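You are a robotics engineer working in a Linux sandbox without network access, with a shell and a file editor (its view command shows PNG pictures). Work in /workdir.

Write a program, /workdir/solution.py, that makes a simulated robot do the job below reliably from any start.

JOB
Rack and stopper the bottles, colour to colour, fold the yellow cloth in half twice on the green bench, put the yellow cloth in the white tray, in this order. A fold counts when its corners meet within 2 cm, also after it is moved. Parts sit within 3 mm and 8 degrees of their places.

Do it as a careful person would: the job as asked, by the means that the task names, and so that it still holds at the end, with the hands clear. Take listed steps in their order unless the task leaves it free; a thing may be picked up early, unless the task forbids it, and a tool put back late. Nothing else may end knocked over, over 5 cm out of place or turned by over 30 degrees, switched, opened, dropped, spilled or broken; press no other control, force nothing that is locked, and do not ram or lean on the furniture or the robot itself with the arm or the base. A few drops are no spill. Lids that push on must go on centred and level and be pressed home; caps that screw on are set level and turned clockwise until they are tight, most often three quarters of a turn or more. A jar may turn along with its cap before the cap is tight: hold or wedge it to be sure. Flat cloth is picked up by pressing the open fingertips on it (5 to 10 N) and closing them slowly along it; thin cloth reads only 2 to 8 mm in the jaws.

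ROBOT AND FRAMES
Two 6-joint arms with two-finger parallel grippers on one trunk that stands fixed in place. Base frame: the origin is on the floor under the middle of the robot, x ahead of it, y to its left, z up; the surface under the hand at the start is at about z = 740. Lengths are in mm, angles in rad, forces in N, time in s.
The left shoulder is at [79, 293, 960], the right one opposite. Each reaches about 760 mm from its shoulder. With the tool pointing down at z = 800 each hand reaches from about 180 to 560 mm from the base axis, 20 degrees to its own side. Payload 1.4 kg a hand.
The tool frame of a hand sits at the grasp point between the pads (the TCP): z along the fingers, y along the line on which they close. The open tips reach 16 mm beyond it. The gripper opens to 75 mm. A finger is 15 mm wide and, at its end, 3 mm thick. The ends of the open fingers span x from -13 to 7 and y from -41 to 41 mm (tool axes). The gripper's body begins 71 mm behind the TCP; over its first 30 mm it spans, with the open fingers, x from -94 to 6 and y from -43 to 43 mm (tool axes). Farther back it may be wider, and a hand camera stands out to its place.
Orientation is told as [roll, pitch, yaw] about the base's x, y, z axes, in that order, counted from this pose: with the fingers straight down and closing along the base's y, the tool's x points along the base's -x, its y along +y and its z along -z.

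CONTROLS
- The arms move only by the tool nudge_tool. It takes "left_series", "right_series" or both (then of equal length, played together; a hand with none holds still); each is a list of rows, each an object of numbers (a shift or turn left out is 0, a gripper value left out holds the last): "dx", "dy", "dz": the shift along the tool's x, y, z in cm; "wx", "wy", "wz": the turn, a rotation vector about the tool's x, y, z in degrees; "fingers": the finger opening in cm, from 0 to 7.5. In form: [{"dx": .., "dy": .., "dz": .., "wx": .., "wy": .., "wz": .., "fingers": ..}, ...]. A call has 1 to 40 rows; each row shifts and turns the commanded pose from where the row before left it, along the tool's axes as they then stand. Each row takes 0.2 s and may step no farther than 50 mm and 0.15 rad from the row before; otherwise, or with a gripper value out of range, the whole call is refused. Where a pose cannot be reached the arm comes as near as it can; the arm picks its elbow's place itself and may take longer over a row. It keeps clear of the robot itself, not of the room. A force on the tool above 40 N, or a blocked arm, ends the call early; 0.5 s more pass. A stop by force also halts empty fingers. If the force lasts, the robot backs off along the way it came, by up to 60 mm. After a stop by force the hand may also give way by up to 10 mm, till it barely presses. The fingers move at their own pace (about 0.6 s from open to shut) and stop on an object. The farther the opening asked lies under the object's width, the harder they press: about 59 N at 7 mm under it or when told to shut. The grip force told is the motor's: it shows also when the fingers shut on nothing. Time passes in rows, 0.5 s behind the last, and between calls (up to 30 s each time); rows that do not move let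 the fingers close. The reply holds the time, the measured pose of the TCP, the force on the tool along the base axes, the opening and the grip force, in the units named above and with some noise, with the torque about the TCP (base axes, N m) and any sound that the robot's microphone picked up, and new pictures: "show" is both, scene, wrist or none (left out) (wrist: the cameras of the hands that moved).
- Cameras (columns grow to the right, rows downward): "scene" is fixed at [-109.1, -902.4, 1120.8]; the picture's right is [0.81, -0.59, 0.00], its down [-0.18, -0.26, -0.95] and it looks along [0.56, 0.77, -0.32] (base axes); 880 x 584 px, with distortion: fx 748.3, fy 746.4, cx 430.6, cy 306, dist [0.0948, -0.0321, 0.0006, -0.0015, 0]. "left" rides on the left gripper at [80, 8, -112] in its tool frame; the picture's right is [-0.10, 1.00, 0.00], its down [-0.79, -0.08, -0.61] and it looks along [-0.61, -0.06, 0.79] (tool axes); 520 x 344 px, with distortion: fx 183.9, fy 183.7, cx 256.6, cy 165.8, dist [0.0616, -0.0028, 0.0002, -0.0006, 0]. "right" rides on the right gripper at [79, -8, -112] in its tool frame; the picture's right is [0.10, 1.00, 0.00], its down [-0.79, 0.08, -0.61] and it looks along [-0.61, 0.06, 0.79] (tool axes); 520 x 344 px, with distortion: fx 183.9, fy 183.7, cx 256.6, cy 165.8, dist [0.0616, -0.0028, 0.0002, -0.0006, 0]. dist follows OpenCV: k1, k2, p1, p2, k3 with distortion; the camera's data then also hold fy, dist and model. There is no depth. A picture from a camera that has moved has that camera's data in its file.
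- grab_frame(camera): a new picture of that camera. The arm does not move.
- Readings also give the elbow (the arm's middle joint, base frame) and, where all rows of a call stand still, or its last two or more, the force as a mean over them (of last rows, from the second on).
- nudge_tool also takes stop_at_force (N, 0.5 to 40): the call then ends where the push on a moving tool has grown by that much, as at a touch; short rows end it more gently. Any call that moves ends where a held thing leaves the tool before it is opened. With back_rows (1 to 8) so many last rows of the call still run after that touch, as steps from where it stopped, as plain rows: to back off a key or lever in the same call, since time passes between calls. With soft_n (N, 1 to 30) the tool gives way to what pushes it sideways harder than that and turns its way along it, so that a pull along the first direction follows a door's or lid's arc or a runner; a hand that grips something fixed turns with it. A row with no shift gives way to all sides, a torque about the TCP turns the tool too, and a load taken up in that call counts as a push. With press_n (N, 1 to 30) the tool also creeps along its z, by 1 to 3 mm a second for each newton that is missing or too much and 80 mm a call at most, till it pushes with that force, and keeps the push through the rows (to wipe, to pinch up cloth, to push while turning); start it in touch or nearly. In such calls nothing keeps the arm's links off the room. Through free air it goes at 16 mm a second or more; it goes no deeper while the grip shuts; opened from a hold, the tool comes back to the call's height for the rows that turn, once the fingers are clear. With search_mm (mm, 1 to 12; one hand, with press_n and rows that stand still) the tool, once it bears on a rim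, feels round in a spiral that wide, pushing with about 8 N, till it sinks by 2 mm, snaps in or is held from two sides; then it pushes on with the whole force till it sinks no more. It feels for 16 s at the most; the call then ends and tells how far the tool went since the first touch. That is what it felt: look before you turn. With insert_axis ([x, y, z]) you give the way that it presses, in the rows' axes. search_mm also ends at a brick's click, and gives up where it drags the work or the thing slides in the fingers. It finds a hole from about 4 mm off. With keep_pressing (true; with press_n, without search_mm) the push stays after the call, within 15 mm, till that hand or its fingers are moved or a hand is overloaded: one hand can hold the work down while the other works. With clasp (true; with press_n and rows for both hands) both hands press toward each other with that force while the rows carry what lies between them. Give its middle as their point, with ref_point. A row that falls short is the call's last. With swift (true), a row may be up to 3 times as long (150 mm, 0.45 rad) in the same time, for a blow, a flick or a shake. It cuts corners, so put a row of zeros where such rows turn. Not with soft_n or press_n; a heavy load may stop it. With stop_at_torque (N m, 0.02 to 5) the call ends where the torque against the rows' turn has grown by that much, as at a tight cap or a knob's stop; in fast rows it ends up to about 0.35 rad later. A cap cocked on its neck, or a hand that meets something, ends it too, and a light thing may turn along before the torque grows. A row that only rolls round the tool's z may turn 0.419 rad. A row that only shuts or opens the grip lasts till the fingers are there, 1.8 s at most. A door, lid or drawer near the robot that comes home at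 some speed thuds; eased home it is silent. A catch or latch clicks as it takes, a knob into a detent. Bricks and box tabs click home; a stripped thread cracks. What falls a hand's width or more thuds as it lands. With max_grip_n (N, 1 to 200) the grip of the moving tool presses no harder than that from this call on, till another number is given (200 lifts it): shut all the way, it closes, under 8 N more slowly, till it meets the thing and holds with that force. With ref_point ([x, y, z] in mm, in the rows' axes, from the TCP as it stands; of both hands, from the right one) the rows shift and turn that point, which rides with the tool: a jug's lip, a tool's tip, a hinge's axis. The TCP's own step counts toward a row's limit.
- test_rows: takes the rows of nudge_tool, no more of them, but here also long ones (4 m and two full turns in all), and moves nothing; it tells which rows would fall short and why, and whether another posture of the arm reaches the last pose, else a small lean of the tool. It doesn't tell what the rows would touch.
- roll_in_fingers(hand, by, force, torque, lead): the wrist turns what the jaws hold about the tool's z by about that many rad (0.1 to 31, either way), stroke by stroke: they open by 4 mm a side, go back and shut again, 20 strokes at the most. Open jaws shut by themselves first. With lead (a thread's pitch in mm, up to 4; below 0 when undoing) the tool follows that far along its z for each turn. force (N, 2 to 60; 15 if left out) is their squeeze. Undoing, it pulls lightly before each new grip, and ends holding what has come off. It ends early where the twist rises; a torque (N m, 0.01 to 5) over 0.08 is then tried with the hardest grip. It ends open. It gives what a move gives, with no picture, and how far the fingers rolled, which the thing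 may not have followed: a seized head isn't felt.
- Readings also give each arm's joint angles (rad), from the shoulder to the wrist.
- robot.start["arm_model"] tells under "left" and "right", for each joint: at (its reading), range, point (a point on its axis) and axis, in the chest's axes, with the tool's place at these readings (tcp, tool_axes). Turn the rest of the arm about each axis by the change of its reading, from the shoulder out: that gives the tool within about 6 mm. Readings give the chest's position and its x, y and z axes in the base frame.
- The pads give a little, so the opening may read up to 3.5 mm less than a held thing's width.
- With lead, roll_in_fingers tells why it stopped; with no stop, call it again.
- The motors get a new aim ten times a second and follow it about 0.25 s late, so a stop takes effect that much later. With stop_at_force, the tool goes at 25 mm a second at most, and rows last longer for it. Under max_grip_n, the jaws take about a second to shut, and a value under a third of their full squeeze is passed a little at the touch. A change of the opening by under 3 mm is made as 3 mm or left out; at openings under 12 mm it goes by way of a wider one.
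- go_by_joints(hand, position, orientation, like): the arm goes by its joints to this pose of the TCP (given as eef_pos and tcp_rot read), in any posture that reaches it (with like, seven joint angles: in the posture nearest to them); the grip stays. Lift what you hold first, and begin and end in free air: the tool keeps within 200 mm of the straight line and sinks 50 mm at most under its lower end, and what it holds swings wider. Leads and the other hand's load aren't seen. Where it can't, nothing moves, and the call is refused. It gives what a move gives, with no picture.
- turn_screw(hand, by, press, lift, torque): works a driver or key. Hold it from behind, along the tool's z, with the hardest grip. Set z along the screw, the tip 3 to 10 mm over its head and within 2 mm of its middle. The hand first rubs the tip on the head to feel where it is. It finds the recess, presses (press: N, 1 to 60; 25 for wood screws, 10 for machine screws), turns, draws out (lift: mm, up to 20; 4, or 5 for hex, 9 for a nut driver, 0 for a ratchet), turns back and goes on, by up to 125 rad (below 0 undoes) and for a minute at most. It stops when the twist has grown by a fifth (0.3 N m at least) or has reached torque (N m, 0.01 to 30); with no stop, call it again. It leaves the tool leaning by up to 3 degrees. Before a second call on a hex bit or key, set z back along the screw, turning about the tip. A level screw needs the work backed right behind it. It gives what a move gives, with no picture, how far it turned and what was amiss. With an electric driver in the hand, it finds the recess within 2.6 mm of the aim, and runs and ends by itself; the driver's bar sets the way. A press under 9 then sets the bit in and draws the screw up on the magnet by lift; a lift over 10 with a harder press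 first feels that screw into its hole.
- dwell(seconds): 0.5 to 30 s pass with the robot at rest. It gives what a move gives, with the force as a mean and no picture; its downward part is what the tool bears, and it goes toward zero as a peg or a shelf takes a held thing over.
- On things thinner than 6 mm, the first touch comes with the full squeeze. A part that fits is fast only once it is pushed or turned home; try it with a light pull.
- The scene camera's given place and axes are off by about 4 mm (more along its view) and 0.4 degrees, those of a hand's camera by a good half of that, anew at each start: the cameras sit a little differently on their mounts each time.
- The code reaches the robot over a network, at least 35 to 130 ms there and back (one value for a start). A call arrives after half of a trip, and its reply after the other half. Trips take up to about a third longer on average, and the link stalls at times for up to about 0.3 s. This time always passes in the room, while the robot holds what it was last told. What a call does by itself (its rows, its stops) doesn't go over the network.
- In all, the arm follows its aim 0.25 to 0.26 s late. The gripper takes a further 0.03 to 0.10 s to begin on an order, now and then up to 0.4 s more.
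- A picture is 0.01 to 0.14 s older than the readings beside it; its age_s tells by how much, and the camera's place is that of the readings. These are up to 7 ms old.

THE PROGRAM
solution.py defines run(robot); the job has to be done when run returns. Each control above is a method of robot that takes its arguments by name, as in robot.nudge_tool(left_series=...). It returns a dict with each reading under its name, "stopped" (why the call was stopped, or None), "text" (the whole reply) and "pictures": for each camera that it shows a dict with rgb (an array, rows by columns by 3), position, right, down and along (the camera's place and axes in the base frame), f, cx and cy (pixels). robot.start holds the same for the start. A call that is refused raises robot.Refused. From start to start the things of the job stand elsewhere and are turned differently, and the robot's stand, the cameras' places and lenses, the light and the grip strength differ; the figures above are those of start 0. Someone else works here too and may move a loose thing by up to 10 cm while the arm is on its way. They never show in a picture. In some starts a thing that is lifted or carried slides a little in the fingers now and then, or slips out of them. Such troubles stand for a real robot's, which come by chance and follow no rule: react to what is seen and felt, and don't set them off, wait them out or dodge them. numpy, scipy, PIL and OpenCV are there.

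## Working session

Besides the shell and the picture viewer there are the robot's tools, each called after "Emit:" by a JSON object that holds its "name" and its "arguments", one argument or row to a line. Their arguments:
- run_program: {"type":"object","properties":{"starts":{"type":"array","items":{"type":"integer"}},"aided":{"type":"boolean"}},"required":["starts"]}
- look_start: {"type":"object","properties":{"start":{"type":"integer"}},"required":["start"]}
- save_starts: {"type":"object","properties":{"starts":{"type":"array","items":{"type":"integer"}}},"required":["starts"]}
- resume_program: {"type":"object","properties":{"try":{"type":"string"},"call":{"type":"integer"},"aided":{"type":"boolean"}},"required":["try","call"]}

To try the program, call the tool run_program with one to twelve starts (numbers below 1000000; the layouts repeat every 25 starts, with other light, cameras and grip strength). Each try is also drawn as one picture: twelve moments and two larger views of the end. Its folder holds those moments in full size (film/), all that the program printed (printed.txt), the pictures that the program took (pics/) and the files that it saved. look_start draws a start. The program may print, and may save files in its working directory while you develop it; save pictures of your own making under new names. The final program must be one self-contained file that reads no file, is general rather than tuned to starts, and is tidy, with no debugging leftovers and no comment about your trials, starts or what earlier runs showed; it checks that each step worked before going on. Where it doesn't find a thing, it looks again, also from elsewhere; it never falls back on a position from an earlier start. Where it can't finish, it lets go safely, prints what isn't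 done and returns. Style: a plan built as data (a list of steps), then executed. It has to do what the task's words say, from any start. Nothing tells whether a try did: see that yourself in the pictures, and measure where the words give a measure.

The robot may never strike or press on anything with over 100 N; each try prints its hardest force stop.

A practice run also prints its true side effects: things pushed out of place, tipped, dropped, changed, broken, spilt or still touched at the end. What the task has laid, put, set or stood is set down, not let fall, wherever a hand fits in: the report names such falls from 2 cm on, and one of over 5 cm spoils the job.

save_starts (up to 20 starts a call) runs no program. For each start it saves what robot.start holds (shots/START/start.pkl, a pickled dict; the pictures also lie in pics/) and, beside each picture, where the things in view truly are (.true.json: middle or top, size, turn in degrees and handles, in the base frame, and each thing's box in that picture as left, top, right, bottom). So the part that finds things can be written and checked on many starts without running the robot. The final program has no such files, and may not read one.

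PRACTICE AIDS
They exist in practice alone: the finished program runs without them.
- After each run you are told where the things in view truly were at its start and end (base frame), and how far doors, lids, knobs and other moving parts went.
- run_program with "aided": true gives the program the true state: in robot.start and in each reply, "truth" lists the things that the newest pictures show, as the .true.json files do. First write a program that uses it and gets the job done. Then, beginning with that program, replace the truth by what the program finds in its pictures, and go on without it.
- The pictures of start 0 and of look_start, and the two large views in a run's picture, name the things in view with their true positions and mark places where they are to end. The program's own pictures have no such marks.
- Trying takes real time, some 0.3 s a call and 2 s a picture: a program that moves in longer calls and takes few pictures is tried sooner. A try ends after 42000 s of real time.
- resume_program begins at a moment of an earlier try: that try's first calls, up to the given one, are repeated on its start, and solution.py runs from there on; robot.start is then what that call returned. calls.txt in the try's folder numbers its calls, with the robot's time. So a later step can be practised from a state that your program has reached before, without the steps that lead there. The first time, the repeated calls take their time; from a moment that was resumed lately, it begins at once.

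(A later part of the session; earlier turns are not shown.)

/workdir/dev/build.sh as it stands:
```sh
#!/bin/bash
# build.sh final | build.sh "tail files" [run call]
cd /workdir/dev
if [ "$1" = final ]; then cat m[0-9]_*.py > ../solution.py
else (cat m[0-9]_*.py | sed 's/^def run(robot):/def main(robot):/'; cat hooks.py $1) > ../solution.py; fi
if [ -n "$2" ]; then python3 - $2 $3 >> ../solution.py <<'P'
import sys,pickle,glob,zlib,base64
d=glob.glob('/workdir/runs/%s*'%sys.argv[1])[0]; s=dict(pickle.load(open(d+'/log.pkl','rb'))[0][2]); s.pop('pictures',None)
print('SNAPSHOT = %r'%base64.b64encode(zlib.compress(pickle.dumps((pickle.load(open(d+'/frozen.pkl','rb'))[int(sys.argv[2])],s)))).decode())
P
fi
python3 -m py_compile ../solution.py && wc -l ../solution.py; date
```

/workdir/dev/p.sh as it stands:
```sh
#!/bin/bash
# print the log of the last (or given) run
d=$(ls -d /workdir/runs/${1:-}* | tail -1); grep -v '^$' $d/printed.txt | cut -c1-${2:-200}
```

```bash
cd /workdir; cat > dev/s.sh <<'E'
#!/bin/bash
# short summary of runs
for r in "$@"; do for d in /workdir/runs/${r}*; do echo "-- $(basename $d) landings $(grep -c 'RESULT miss' $d/printed.txt) descents $(grep -c 'RESULT sunk' $d/printed.txt) out $(grep 'released.*stopper' $d/printed.txt | sed -E 's/.*(True|False) \[[^]]* ([0-9.]+) *\].*/\2/' | tr '\n' ' ') $(grep 'real time' $d/printed.txt)"
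grep -E "^Trying|Error|^Not done|FAILED|MOVED|RESULT (${G:-half|pinch 2|quarter|scoop|end})" $d/printed.txt | sed 's/RESULT //; s/np.float64//g; s/\([0-9]\.[0-9]\)[0-9]*/\1/g; s/  */ /g' | cut -c1-${W:-150} | head -${N:-22}; done; done
E
chmod +x dev/s.sh; dev/s.sh 036
```

```text
-- 036_start10 landings 32 descents 8 out 65. 65.4 65.5  real time 917
half [149.4 341.3] 1.4 at [428 110 741] rel [[9,-332,0],[13,-336,3],[3,0,2]] FAR 336
pinch 2 [[-3.1, 17.6], [-1.9, -20.6]] 2.9 10
quarter [149.5 175.6] -1.3 at [420 -35 741] rel [[8,-9,1],[17,-21,0],[17,-5,1]] FAR 27
scoop -0.9 3.5 15 at [425 -39 743] rel [[2,-4,-1],[11,-15,-2],[18,-9,-1]] FAR 20
end 359 1.0 at [ 573 -319 748] rel [[8,-4,-2],[9,-10,-3],[8,-5,1]] FAR 14
-- 036_start13 landings 41 descents 6 out 65.2 64.5 65.5  real time 955
half [148.8 342.1] -0.4 at [425 104 741] rel [[-12,-335,0],[-5,-337,4],[2,2,2]] FAR 339
pinch 2 [[7.9, 22.1], [8.8, -25.0]] 3.5 10
quarter [151.4 172.5] -12.6 at [452 -58 742] rel [[-6,-1,0],[-3,-6,-1],[3,0,2]] FAR 9
scoop -12.5 3.2 15 at [452 -55 742] rel [[-7,-2,0],[-4,-7,-1],[3,0,2]] FAR 10
Trying to put the cloth in the white tray: the right arm cannot reach [ 535. -473. 827.].
Trying to put the cloth in the white tray: cannot find the corners of the cloth.
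Trying to put the cloth in the white tray: cannot find the corners of the cloth.
Trying to put the cloth in the white tray: cannot find the corners of the cloth.
Not done: put the cloth in the white tray.
-- 036_start34 landings 24 descents 6 out 64.6 64.8 65.6  real time 843
half [146.9 341.6] -0.3 at [428 155 741] rel [[-5,-336,0],[1,-339,2],[2,0,2]] FAR 339
pinch 2 [[7.4, 20.9], [8.9, -21.1]] 3.1 10
quarter [150.3 175.2] -16.8 at [461 -10 744] rel [[-5,-1,-2],[-1,-7,-3],[3,1,1]] FAR 10
scoop -15.5 3.4 10 at [462 -9 743] rel [[-6,-1,-1],[-2,-7,-2],[4,-2,2]] FAR 10
end 356 1.0 at [ 587 -279 748] rel [[-4,2,-2],[-4,-1,-3],[1,4,1]] FAR 8
-- 036_start35 landings 38 descents 9 out 65.2 64.7 65.  real time 1008
half [148.1 341.8] 0.5 at [427 110 741] rel [[0,-336,0],[8,-339,3],[2,1,2]] FAR 340
pinch 2 [[7.6, 23.0], [6.1, -20.2]] 3.2 10
quarter [148. 174.1] -15.9 at [465 -59 741] rel [[-11,-1,1],[-6,-5,0],[5,0,1]] FAR 16
scoop -14.0 4.0 10 at [467 -62 741] rel [[-12,0,1],[-7,-3,0],[8,-7,1]] FAR 21
Trying to put the cloth in the white tray: the right arm cannot reach [ 521. -472. 834.].
Trying to put the cloth in the white tray: cannot find the corners of the cloth.
Trying to put the cloth in the white tray: cannot find the corners of the cloth.
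Trying to put the cloth in the white tray: cannot find the corners of the cloth.
Not done: put the cloth in the white tray.
-- 036_start7 landings 76 descents 14 out 65. 64.4 64.6  real time 1207
half [146.2 339.8] 1.9 at [420 214 741] rel [[9,-337,0],[17,-337,3],[2,1,2]] FAR 338
pinch 2 [[9.0, 25.7], [11.5, -22.6]] 2.9 10
quarter [148.7 174. ] -16.6 at [466 41 742] rel [[-11,4,0],[0,-6,-1],[3,0,2]] FAR 15
scoop -15.3 4.0 10 at [467 39 741] rel [[-11,4,2],[0,-6,0],[6,-5,2]] FAR 19
end 308 1.0 at [ 591 -231 747] rel [[-6,1,-1],[-4,-1,-2],[4,-2,1]] FAR 11
-- 036_start9 landings 39 descents 8 out 64.6 64.7 65.1  real time 938
 MOVED black density bottle [635.0, 293.0, 783.0] [611.0, 346.0, 783.0] -86.0 0
 MOVED black density bottle [611.0, 346.0, 783.0] [606.0, 356.0, 783.0] -86.0 0
 MOVED blue density bottle [444.0, 310.0, 789.0] [448.0, 310.0, 791.0] -47.0 6
 MOVED blue density bottle [449.0, 310.0, 791.0] [444.0, 310.0, 789.0] -47.0 0
half [148.2 341.6] 0.5 at [429 161 741] rel [[2,-337,0],[6,-339,3],[2,0,2]] FAR 339
pinch 2 [[-1.0, 18.2], [0.0, -21.3]] 2.9 10
quarter [152.4 173.2] -2.3 at [421 11 741] rel [[6,-16,1],[15,-27,0],[25,-11,0]] FAR 31
scoop -1.0 3.7 10 at [433 -7 744] rel [[-5,-1,-2],[4,-13,-3],[21,-10,-3]] FAR 28
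end 361 1.0 at [ 562 -276 747] rel [[9,-4,-1],[15,-19,-2],[16,-7,-1]] FAR 24
```

```bash
cd /workdir
for s in 9 34; do dev/p.sh 036_start$s 170 | sed -n '/===== fold the cloth in half again/,/===== put/p' | grep -v seen | sed 's/  */ /g; s/{}//' | tail -32 | head -22; echo; done;  dev/p.sh 036_start13 170 | sed -n '/===== put/,$p' | grep -v seen | sed 's/  */ /g; s/{}//' | head -32 | tail -22
```

```text
#308 499s move_both<press_on:1447<fold_across:1553 R[385. -12.5 787.6] t10 w42.4 F[-2. -3. 2.] 
#309 500s look_both<press_on:1448<fold_across:1553 R[385.1 -13. 787.4] t10 w42.4 F[-1. -0. 1.] 
#310 501s move_both<press_on:1450<fold_across:1553 R[386.7 -12.7 767. ] t10 w42.4 F[0. 1. 2.] 
#311 503s move_both<press_on:1451<fold_across:1553 R[386.4 -12.7 759.8] t10 w42.4 F[-2. -0. 4.] 
#312 504s push<press_on:1452<fold_across:1553 R[386.1 -13.2 759.1] t10 w42.4 F[ 0. 0. 10.] 
#313 505s look_both<press_on:1455<fold_across:1553 R[386.2 -13.2 758.9] t10 w42.4 F[0. 1. 9.] 
#314 506s push<press_on:1460<fold_across:1553 R[386.5 -13.1 759.2] t10 w42.4 F[ 0. 2. 10.] 
#315 514s shut_on_cloth<pinch:1487<fold_across:1555 R[386.9 -13.5 759.2] t10 w2.9 F[ 1. 1. 10.] 
 CLOTH [[430, -160, 741], [435, -161, 744], [432, 140, 743], [430, 140, 741]] 
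#316 514s look_both<look:978<fold_across:1556 R[386.9 -13.6 759.2] t10 w2.9 F[ 1. 2. 10.] 
RESULT pinch 2 [[-1.0, 18.2], [0.0, -21.3]] 2.9 10
#317 516s push<fold_across:1558<carry_out:1667 R[387.1 -13.3 759.9] t10 w2.8 F[-1. -2. 3.] 
#318 525s trace<fold_across:1559<carry_out:1667 R[387.3 2.3 893.7] t31 w2.8 F[5. 2. 1.] 
 CLOTH [[431, 52, 741], [440, 40, 741], [445, 52, 744], [424, 72, 741]] 
#319 530s trace<fold_across:1559<carry_out:1667 R[ 384.8 -155.6 767.7] t32 w2.8 F[-1. 0. 2.] 
 CLOTH [[428, -5, 742], [436, -16, 741], [447, 0, 741], [421, 11, 741]] 
RESULT laid at [421 11 741] rel [[7,-16,1],[15,-27,0],[26,-11,0]] FAR 31
#320 532s grip<fold_across:1561<carry_out:1667 R[ 384. -156.2 765.7] t32 w23.6 F[-2. -0. 1.] 
 CLOTH [[427, -5, 742], [436, -16, 741], [446, 0, 741], [421, 12, 741]] 
#321 535s move<fold_across:1564<carry_out:1667 R[ 385.2 -157.5 866.1] t32 w23.6 F[-1. 1. -3.] 
 CLOTH [[427, -5, 742], [436, -16, 741], [446, 0, 741], [421, 11, 741]] 
#322 536s move<rise:1010<find_cloth:1368 R[ 383. -157.4 909.2] t32 w23.6 F[-1. 0. -3.] 

 CLOTH [[423, -181, 741], [429, -184, 743], [430, 153, 743], [428, 153, 741]] 
#259 432s move_both<press_on:1450<fold_across:1553 R[383.6 -17.3 766.9] t10 w42.4 F[ 0. -0. 1.] 
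#260 434s move_both<press_on:1451<fold_across:1553 R[383.4 -16. 760.6] t10 w42.4 F[-1. 0. 2.] 
#261 435s push<press_on:1452<fold_across:1553 R[383. -16.5 759.7] t10 w42.4 F[0. 0. 8.] 
#262 436s look_both<press_on:1455<fold_across:1553 R[383. -16.6 759.3] t10 w42.4 F[1. 0. 9.] 
#263 437s push<press_on:1460<fold_across:1553 R[383.4 -17.1 759.7] t10 w42.4 F[ 1. 0. 10.] 
TROUBLE stopped in row 19 (right hand): the held thing left the tool; the commanded pose is now the measured one
#264 444s shut_on_cloth<pinch:1487<fold_across:1555 R[384. -16.9 761.2] t10 w5.2 F[ 1. -0. 0.] STOPPED stopped in row 19 (right hand): the held thing left the tool; the
 CLOTH [[429, -162, 741], [436, -163, 744], [438, 132, 743], [436, 132, 741]] 
#265 446s grip<shut_on_cloth:1478<pinch:1487 R[384.1 -17. 761.1] t10 w3.1 F[1. 1. 1.] 
#266 446s look_both<look:978<fold_across:1556 R[384.1 -17. 761.1] t10 w3.1 F[1. 1. 2.] 
RESULT pinch 2 [[7.4, 20.9], [8.9, -21.1]] 3.1 10
#267 448s push<fold_across:1558<carry_out:1667 R[384.1 -17. 761.1] t10 w3.1 F[0. 1. 1.] 
#268 456s trace<fold_across:1559<carry_out:1667 R[382.5 -0.4 891.8] t30 w3.1 F[4. 3. 0.] 
 CLOTH [[454, 35, 741], [458, 28, 741], [463, 36, 745], [459, 35, 741]] 
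#269 462s trace<fold_across:1559<carry_out:1667 R[ 382.4 -158.5 767.9] t31 w3.1 F[0. 0. 3.] 
 CLOTH [[456, -11, 742], [460, -17, 741], [464, -10, 745], [461, -10, 744]] 
RESULT laid at [461 -10 744] rel [[-5,-1,-2],[-1,-7,-3],[3,0,1]] FAR 9
#270 463s grip<fold_across:1561<carry_out:1667 R[ 381.8 -159.3 766.8] t32 w24.1 F[-0. 1. 2.] 
 CLOTH [[456, -11, 742], [460, -17, 741], [464, -9, 745], [461, -10, 744]] 
#271 466s move<fold_across:1564<carry_out:1667 R[ 381.1 -160.8 864. ] t32 w24.1 F[-0. 0. -3.] 
#272 468s move<rise:1010<find_cloth:1368 R[ 379.4 -161.6 908.1] t32 w24.1 F[-1. 0. -4.] 

 CLOTH [[445, -57, 742], [448, -62, 741], [455, -55, 744], [452, -55, 742]] 
RESULT scoop -12.50838134225952 3.2 15 at [452 -55 742] rel [[-7,-2,0],[-4,-7,-1],[3,0,2]] FAR 10
#333 567s trace<lay_in_tray:1610<carry_out:1667 R[ 530.5 -189.4 935.4] t29 w2.9 F[-10. 1. -3.] 
 CLOTH [[581, -157, 764], [582, -164, 764], [581, -143, 770], [574, -157, 766]] 
RESULT hang at [ 574 -157 766] rel [[7,0,-2],[8,-7,-2],[7,14,4]] FAR 22
#334 576s trace<lay_in_tray:1612<carry_out:1667 R[ 534.2 -471.9 782.4] t22 w2.9 F[-2. 1. 2.] 
 CLOTH [[587, -317, 747], [591, -323, 745], [582, -312, 749], [581, -316, 748]] 
#335 578s grip<lay_in_tray:1613<carry_out:1667 R[ 535.5 -472.7 778.9] t22 w26.0 F[-2. 2. 0.] 
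 CLOTH [[587, -317, 747], [592, -322, 745], [582, -311, 749], [581, -315, 748]] 
Trying to put the cloth in the white tray: the right arm cannot reach [ 535. -473. 827.].
#336 579s grip<let_go:1659<carry_out:1674 R[ 533.6 -472.8 774.1] t22 w48.0 F[1. 0. 1.] 
#337 582s move<rise:1010<let_go:1660 R[ 524.8 -471.5 906.3] t25 w48.0 F[ 0. -0. -2.] 
#338 583s move<rise:1010<find_cloth:1368 R[ 526.6 -473.5 909.1] t25 w48.0 F[-7. 3. -1.] 
#339 588s move<find_cloth:1374<expect_cloth:1493 R[ 303.4 -171.1 931.2] t22 w12.0 F[3. 1. 1.] 
#340 588s look_both<look:978<find_cloth:1375 R[ 303.4 -171.1 931.2] t22 w12.0 F[3. 0. 0.] 
#341 592s move<find_cloth:1374<expect_cloth:1493 R[ 432.5 -410.5 926.8] t20 w12.0 F[-4. 0. -1.] 
#342 592s look_both<look:978<find_cloth:1375 R[ 432.5 -410.6 927. ] t20 w12.0 F[-3. 1. -1.] 
#343 594s move<find_cloth:1374<expect_cloth:1493 R[ 488.9 -382.3 928.1] t20 w12.0 F[-6. 0. -2.] 
#344 595s look_both<look:978<find_cloth:1375 R[ 489.3 -382.2 928. ] t20 w12.0 F[-4. 0. -0.] 
#345 596s move<find_cloth:1374<expect_cloth:1493 R[ 410.7 -355.3 931.5] t21 w12.0 F[ 6. -2. 1.] 
#346 597s look_both<look:978<find_cloth:1375 R[ 409.9 -354.7 930.8] t21 w12.0 F[3. 0. 0.] 
#347 599s move<find_cloth:1374<expect_cloth:1493 R[ 516.2 -398.5 928.5] t20 w12.0 F[-5. 2. -1.] 
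```

```bash
cd /workdir/dev; ls; wc -l m[0-9]_*.py hooks.py; cat build.sh; cat m1_base.py m4_motion.py
```

```text
build.sh
c1.py
c2.py
cal1.py
cal2.py
cal3.py
cal4.py
cal5.py
cal6.py
dbg.py
e1.py
e10.py
e11.py
e12.py
e13.py
e14.py
e2.py
e3.py
e4.py
e5.py
e5b.py
e6.py
e6b.py
e7.py
e8.py
e9.py
ed.py
hooks.py
kin0.py
log0.py
m.sh
m1_base.py
m2_vision.py
m3_world.py
m4_motion.py
m5_bottles.py
m6_cloth.py
m7_plan.py
old
p.sh
par.py
plot.py
poses5.pkl
qc5.pkl
r.sh
raw.py
s.sh
sh.py
t_a.py
t_b.py
t_c.py
t_f.py
t_f2.py
t_ik.py
t_j.py
t_k.py
t_m.py
t_r.py
t_s.py
t_w.py
t_x.py
two.py
v.sh
vis0.py
x_cloth.py
  239 m1_base.py
  309 m2_vision.py
  345 m3_world.py
  117 m4_motion.py
  295 m5_bottles.py
  310 m6_cloth.py
   70 m7_plan.py
  119 hooks.py
 1804 total
#!/bin/bash
# build.sh final | build.sh "tail files" [run call]
cd /workdir/dev
if [ "$1" = final ]; then cat m[0-9]_*.py > ../solution.py
else (cat m[0-9]_*.py | sed 's/^def run(robot):/def main(robot):/'; cat hooks.py $1) > ../solution.py; fi
if [ -n "$2" ]; then python3 - $2 $3 >> ../solution.py <<'P'
import sys,pickle,glob,zlib,base64
d=glob.glob('/workdir/runs/%s*'%sys.argv[1])[0]; s=dict(pickle.load(open(d+'/log.pkl','rb'))[0][2]); s.pop('pictures',None)
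print('SNAPSHOT = %r'%base64.b64encode(zlib.compress(pickle.dumps((pickle.load(open(d+'/frozen.pkl','rb'))[int(sys.argv[2])],s)))).decode())
P
fi
python3 -m py_compile ../solution.py && wc -l ../solution.py; date
"""Rack and stopper three bottles, fold a cloth twice and lay it in a tray."""
from contextlib import suppress
from typing import Callable, NamedTuple

import cv2
import numpy as np
from scipy.ndimage import gaussian_filter1d, map_coordinates
from scipy.spatial.transform import Rotation

BENCH = 740.0
UP = np.array([0.0, 0.0, 1.0])
FINGERS_DOWN = np.diag([-1.0, 1.0, -1.0])
SIDES = ("left", "right")
COLOURS = ("red", "blue", "black")


class Trouble(Exception):
    """A step did not work out."""


# ---------------------------------------------------------------- geometry

def turn(vector):
    return cv2.Rodrigues(np.array(vector, float))[0]


def turn_of(matrix):
    return Rotation.from_matrix(matrix).as_rotvec()


def pose(position, axes=np.eye(3)):
    frame = np.eye(4)
    frame[:3, :3], frame[:3, 3] = axes, position
    return frame


def inverse(frame):
    return pose(-frame[:3, :3].T @ frame[:3, 3], frame[:3, :3].T)


def apply(frame, points):
    return np.asarray(points, float) @ frame[:3, :3].T + frame[:3, 3]


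def shifted(frame, shift, rotation=(0, 0, 0)):
    """The frame moved, and turned about its own origin, in the outer axes."""
    return pose(frame[:3, 3] + shift, turn(rotation) @ frame[:3, :3])


def gap(a, b):
    """Shift and turn that lead from frame a to frame b."""
    return np.r_[b[:3, 3] - a[:3, 3], turn_of(b[:3, :3] @ a[:3, :3].T)]


def unit(vectors):
    return vectors / np.maximum(np.linalg.norm(vectors, axis=-1, keepdims=True), 1e-9)


def bearing(vector):
    return float(np.degrees(np.arctan2(vector[1], vector[0])))


def aim(tilt, heading, roll=0.0):
    """Tool axes with the fingers leaning toward a heading and, by roll, to its left; they close across it."""
    return Rotation.from_euler("yxz", [-tilt, roll, heading], degrees=True).as_matrix() @ FINGERS_DOWN


def toward(heading):
    return np.array([np.cos(np.radians(heading)), np.sin(np.radians(heading))])


def circle(radius, height, angles):
    return np.c_[radius * np.cos(angles), radius * np.sin(angles), np.full(len(angles), height)]


def line(a, b, step=30.0, rows=None):
    """Poses from a to b, about a step apart, that ease in and out."""
    way = gap(a, b)
    length = max(np.linalg.norm(way[:3]), 300 * np.linalg.norm(way[3:]))
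    rows = rows or int(np.ceil(1.3 * length / step)) + 1
    time = np.arange(1, rows + 1) / rows
    share = 0.4 * time + 0.6 * time * time * (3 - 2 * time)
    return [shifted(a, s * way[:3], s * way[3:]) for s in share]


# ---------------------------------------------------------------- arms

class Arm:
    """One arm: its joints, what its readings are off by, and how it trails its command."""

    JOINTS = [0, 1, 3, 4, 5, 6]
    OFFSET, SAG, BASE, SLACK, MOUNT = slice(0, 6), slice(6, 9), slice(9, 15), slice(15, 21), slice(21, 27)
    SPREAD = np.r_[np.radians([1.5, 2, 2, 4, 2.5, 2.5]), np.radians([0.7, 0.7, 0.7]),
                   5, 5, 6, np.radians([0.7, 0.7, 0.3]),
                   1.2, 1.2, 1.2, np.radians([0.3, 0.3, 0.3]),
                   1.5, 1.5, 1.5, np.radians([0.2, 0.2, 0.2])]
    STIFFNESS = np.array([80e3, 80e3, 80e3, 40e3, 10e3, 10e3])
    FRICTION = np.radians([0.28, 0.75, 0.75, 0.55, 0.35, 0.35])

    def __init__(self, side, start):
        model = start["arm_model"][side]
        chest = pose(start["chest position"], np.array(start["chest axes"]).T)
        self.side = side
        self.home = np.array(model["at"])[self.JOINTS]
        self.range = np.array(model["range"])[self.JOINTS]
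        self.points = apply(chest, np.array(model["point"])[self.JOINTS])
        self.axes = unit(np.array(model["axis"])[self.JOINTS] @ chest[:3, :3].T)
        self.tool = chest @ pose(model["tcp"], Rotation.from_matrix(np.array(model["tool_axes"]).T).as_matrix())
        self.base = self.points[0]
        self.error = np.zeros(len(self.SPREAD))
        # The readings are nearly right in position in the middle of the reach, whatever the joints' offsets.
        middle = pose(self.base + [400, 0, -100], FINGERS_DOWN)
        self.trim = np.c_[self.jacobian(self.solve(middle, self.home)[0])[1][:3],
                          np.cross(np.eye(3), middle[:3, 3] - self.base).T]
        self.lag = np.array([-self.FRICTION, self.FRICTION])
        self.take(start)
        self.command = self.accepted = self.read
        self.lead = np.zeros(6)
        self.adrift = False
        self.push = self.push_wanted = 0.0
        self.load = None

    def take(self, reply):
        side = self.side
        self.q = np.array(reply[side + "_joint angles"])[self.JOINTS]
        self.read = pose(reply[side + "_eef_pos"],
                         Rotation.from_euler("xyz", reply[side + "_tcp_rot"]).as_matrix() @ FINGERS_DOWN)
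        self.q = self.solve(self.read, self.q)[0]
        self.width = reply[side + "_grip_width"]
        self.force = np.array(reply[side + "_contact_force"])

    def chain(self, q):
        """The tool's pose at these joint angles, and each joint's point and axis."""
        frame, points, axes = np.eye(4), [], []
        for point, axis, angle in zip(self.points, self.axes, q - self.home):
            points.append(frame[:3, :3] @ point + frame[:3, 3])
            axes.append(frame[:3, :3] @ axis)
            rotation = turn(axis * angle)
            frame = frame @ pose(point - rotation @ point, rotation)
        return frame @ self.tool, np.array(points), np.array(axes)

    def jacobian(self, q):
        tool, points, axes = self.chain(q)
        return tool, np.vstack([np.cross(axes, tool[:3, 3] - points).T, axes.T])

    def solve(self, goal, q):
        """Joint angles that read as this pose, and how far they fall short."""
        weight = np.array([1, 1, 1, 200, 200, 200])
        for _ in range(40):
            tool, jacobian = self.jacobian(q)
            miss = gap(tool, goal) * weight
            if np.linalg.norm(miss) < 0.02:
                break
            jacobian = jacobian * weight[:, None]
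            change = jacobian.T @ np.linalg.solve(jacobian @ jacobian.T + 20 * np.eye(6), miss)
            q = np.clip(q + change * min(1, 0.3 / np.abs(change).max()), *self.range.T)
        return q, np.linalg.norm(miss)

    def truly(self, q, error=None):
        """Where the tool truly is when the joints read q."""
        error = self.error if error is None else error
        tool, points, _ = self.chain(q)
        outward = unit((points[3] - self.base) * [1, 1, 0])
        levers = np.array([(points[3] - points[1]) / 400, (points[2] - points[3]) / 250,
                           (points[3] - tool[:3, 3]) / 150]) @ outward
        sag = np.r_[0, levers * error[self.SAG], 0, 0]
        tool = self.chain(q + error[self.OFFSET] + sag)[0]
        base, slack = error[self.BASE], error[self.SLACK]
        trim = self.trim @ np.r_[error[self.OFFSET], base[3:]]
        tool = pose(self.base + base[:3] - trim, turn(base[3:])) @ pose(-self.base) @ tool
        return shifted(tool, slack[:3], slack[3:])

    @property
    def pose(self):
        return self.truly(self.q)

    def joints_for(self, goal, q=None):
        """Joint readings at which the tool truly has this pose, and how far they fall short."""
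        q, miss = self.q if q is None else q, 0.0
        for _ in range(3):
            q, miss = self.solve(self.chain(q)[0] @ inverse(self.truly(q)) @ goal, q)
        return q, miss

    def room(self, goal):
        """How far, in degrees, the joints stay from their limits and from a stretched elbow."""
        seed = self.home.copy()
        seed[0] = self.axes[0, 2] * np.radians(self.heading_to(goal[:3, 3]))
        q, miss = self.joints_for(goal, seed)
        if miss > 1:
            return -miss
        return float(np.degrees(min(np.min(q - self.range[:, 0]), np.min(self.range[:, 1] - q), q[2] - 0.35)))

    def heading_to(self, point):
        return bearing(np.asarray(point)[:2] - self.base[:2])

    def rows_to(self, postures, leads):
        """Rows for nudge_tool that command these postures, with the push changing evenly to the one wanted."""
        rows, command = [], self.command
        pushes = np.linspace(self.push, self.push_wanted, len(postures) + 1)[1:]
        self.push = self.push_wanted
        for q, lead, push in zip(postures, leads, pushes):
            goal = self.chain(q + lead - push * self.jacobian(q)[1][2] / self.STIFFNESS)[0]
            step = inverse(command) @ goal
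            shift, rotation = step[:3, 3], turn_of(step[:3, :3])
            excess = max(np.linalg.norm(shift) / 49, np.linalg.norm(rotation) / 0.147, 1)
            shift, rotation = shift / excess, rotation / excess
            command = command @ pose(shift, turn(rotation))
            rows.append(dict(zip(("dx", "dy", "dz", "wx", "wy", "wz"),
                                 map(float, np.r_[shift / 10, np.degrees(rotation)]))))
        self.command = command
        return rows

    def plan(self, path):
        """Postures along a path, each with the lead that makes up for the joints' friction."""
        postures, leads, q, lead = [], [], self.q, self.lead
        for goal in path:
            last, (q, miss) = q, self.joints_for(goal, q)
            if miss > 2 or q[2] < min(0.45, last[2]):
                raise Trouble(f"the {self.side} arm cannot reach {goal[:3, 3].round()}")
            share = np.minimum(np.abs(q - last) / np.radians(0.15), 1)
            lead = lead + share * (np.where(q > last, self.lag[1], self.lag[0]) - lead)
            postures.append(q)
            leads.append(lead)
        return postures, leads

    def stretch(self):
        """How far each joint's command lies beyond its reading."""
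        return self.solve(self.command, self.q)[0] - self.q

    def learn(self, motion):
        """Note how the joints trailed in a free move that ended with this motion."""
        if self.adrift:
            self.command, self.adrift = self.chain(self.q + self.lead)[0], False
        stretch = self.stretch()
        for joint in np.flatnonzero(np.abs(motion) > np.radians(0.4)):
            way = int(motion[joint] > 0)
            change = np.clip(stretch[joint] - self.lag[way, joint], -0.012, 0.012)
            self.lag[way, joint] += 0.5 * change
            self.lag[1 - way, joint] += 0.15 * change


# ---------------------------------------------------------------- moving and looking

class Cell:
    """The robot with its two arms and what it knows of the bench."""

    def __init__(self, robot):
        self.robot = robot
        self.arms = {side: Arm(side, robot.start) for side in SIDES}
        self.left, self.right = self.arms["left"], self.arms["right"]
        self.world = World(self.arms)
        self.reply = robot.start

    def send(self, rows, **options):
        """Play the rows of each arm to their end."""
        try:
            self.reply = self.robot.nudge_tool(**{arm.side + "_series": series for arm, series in rows.items()},
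                                               **options)
        except self.robot.Refused as refusal:
            for arm in rows:
                arm.command = arm.accepted
            raise Trouble(f"a move was refused ({refusal})") from refusal
        for arm in self.arms.values():
            arm.take(self.reply)
        astray = any(np.linalg.norm(gap(arm.read, arm.command)[:3]) > 60 + 3 * arm.push for arm in rows)
        failure = self.reply["stopped"] or (astray or "out of reach" in self.reply["text"]) and "a move fell short"
        for arm in rows:
            if failure:
                arm.command, arm.lead, arm.adrift = arm.read, np.zeros(6), True
                arm.push = arm.push_wanted = 0.0
            arm.accepted = arm.command
        if failure:
            raise Trouble(failure)

    def glide(self, paths, fingers=None, free=True, **options):
        """Lead the tools along paths of equal length, one pose to a row."""
        plans = {arm: arm.plan(path) for arm, path in paths.items()}
        starts = {arm: arm.q for arm in paths}
        count = len(next(iter(paths.values())))
        for first in range(0, count, 40):
            rows = {}
            for arm, (postures, leads) in plans.items():
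                rows[arm] = arm.rows_to(postures[first:first + 40], leads[first:first + 40])
                arm.lead = leads[first + len(rows[arm]) - 1]
                if fingers is not None:
                    rows[arm][0]["fingers"] = fingers / 10
            self.send(rows, **options)
        for arm, (postures, _) in plans.items():
            if free:
                arm.learn(postures[-1] - (postures[-4] if count > 3 else starts[arm]))

    def move_both(self, goals, step=30.0, rows=None, **options):
        rows = rows or max(len(line(arm.pose, goal, step)) for arm, goal in goals.items())
        self.glide({arm: line(arm.pose, goal, rows=rows) for arm, goal in goals.items()}, **options)

    def park(self, *arms):
        """Lift these hands and take them to their own sides, out of the way."""
        for arm in arms:
            self.rise(arm, BENCH + 170)
        self.move_both({arm: pose([arm.base[0] + 250, 1.05 * arm.base[1], BENCH + 200], aim(15, 0)) for arm in arms},
                       step=40, fingers=75)

    def move(self, arm, *goals, step=30.0, **options):
        path = [arm.pose]
        for goal in goals:
            path += line(path[-1], goal, step)
        self.glide({arm: path[1:]}, **options)

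    def land(self, arm, goal, lift=18.0):
        """Come down on a pose by the same way every time, so that the joints trail alike."""
        aside = 5 * np.cross(UP, unit((goal[:3, 3] - arm.base) * [1, 1, 0]))
        self.move(arm, shifted(goal, UP * lift + aside), shifted(goal, UP * lift * 0.6), goal, step=9, free=False)
        self.steady(arm)

    def steady(self, arm):
        """Take the strain off the joints, so that they do not creep on."""
        arm.lead = arm.lag.mean(0)
        self.send({arm: arm.rows_to([arm.q], [arm.lead])})

    def grip(self, arms, opening, rows=2, **options):
        self.send({arm: [{"fingers": opening / 10}] + [{}] * rows for arm in arms}, **options)

    def look(self, arm, kinds=("ring", "bottle", "stopper")):
        return self.look_both([arm], kinds)[0]

    def look_both(self, arms, kinds):
        self.send({arm: [{}] for arm in arms}, show="wrist")
        return [self.world.observe(arm, self.reply["pictures"][arm.side], kinds) for arm in arms]

    def push(self, arms, force):
        """Press down with this force from where the tools are."""
        for arm in arms:
            arm.push_wanted = force
        count = 3 + int(max(abs(force - arm.push) for arm in arms) / 4)
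        self.send({arm: arm.rows_to([arm.q] * count, [arm.lead] * count) for arm in arms})

    def trace(self, stations, step=10.0, **options):
        """Lead the tools at an even pace through stations, each a pose for every arm."""
        paths = {arm: [arm.pose] for arm in stations[0]}
        for station in stations:
            ways = {arm: gap(paths[arm][-1], goal) for arm, goal in station.items()}
            length = max(max(np.linalg.norm(way[:3]), 200 * np.linalg.norm(way[3:])) for way in ways.values())
            shares = np.linspace(0, 1, max(2, int(np.ceil(length / step))) + 1)[1:]
            for arm, way in ways.items():
                paths[arm] += [shifted(paths[arm][-1], share * way[:3], share * way[3:]) for share in shares]
        self.glide({arm: path[1:] for arm, path in paths.items()}, **options)

    def rise(self, arm, height, **options):
        """Go up to this height of the tool, if it is lower; at full reach, draw back on the way."""
        goal = shifted(arm.pose, UP * (height - arm.pose[2, 3]))
        if arm.pose[2, 3] < height - 3:
            outward = unit((goal[:3, 3] - arm.base) * [1, 1, 0])
            for _ in range(8):
                if arm.room(goal) < 10:
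                    goal = shifted(goal, -5 * outward, 0.06 * np.cross(outward, UP))
            self.move(arm, goal, **options)
```

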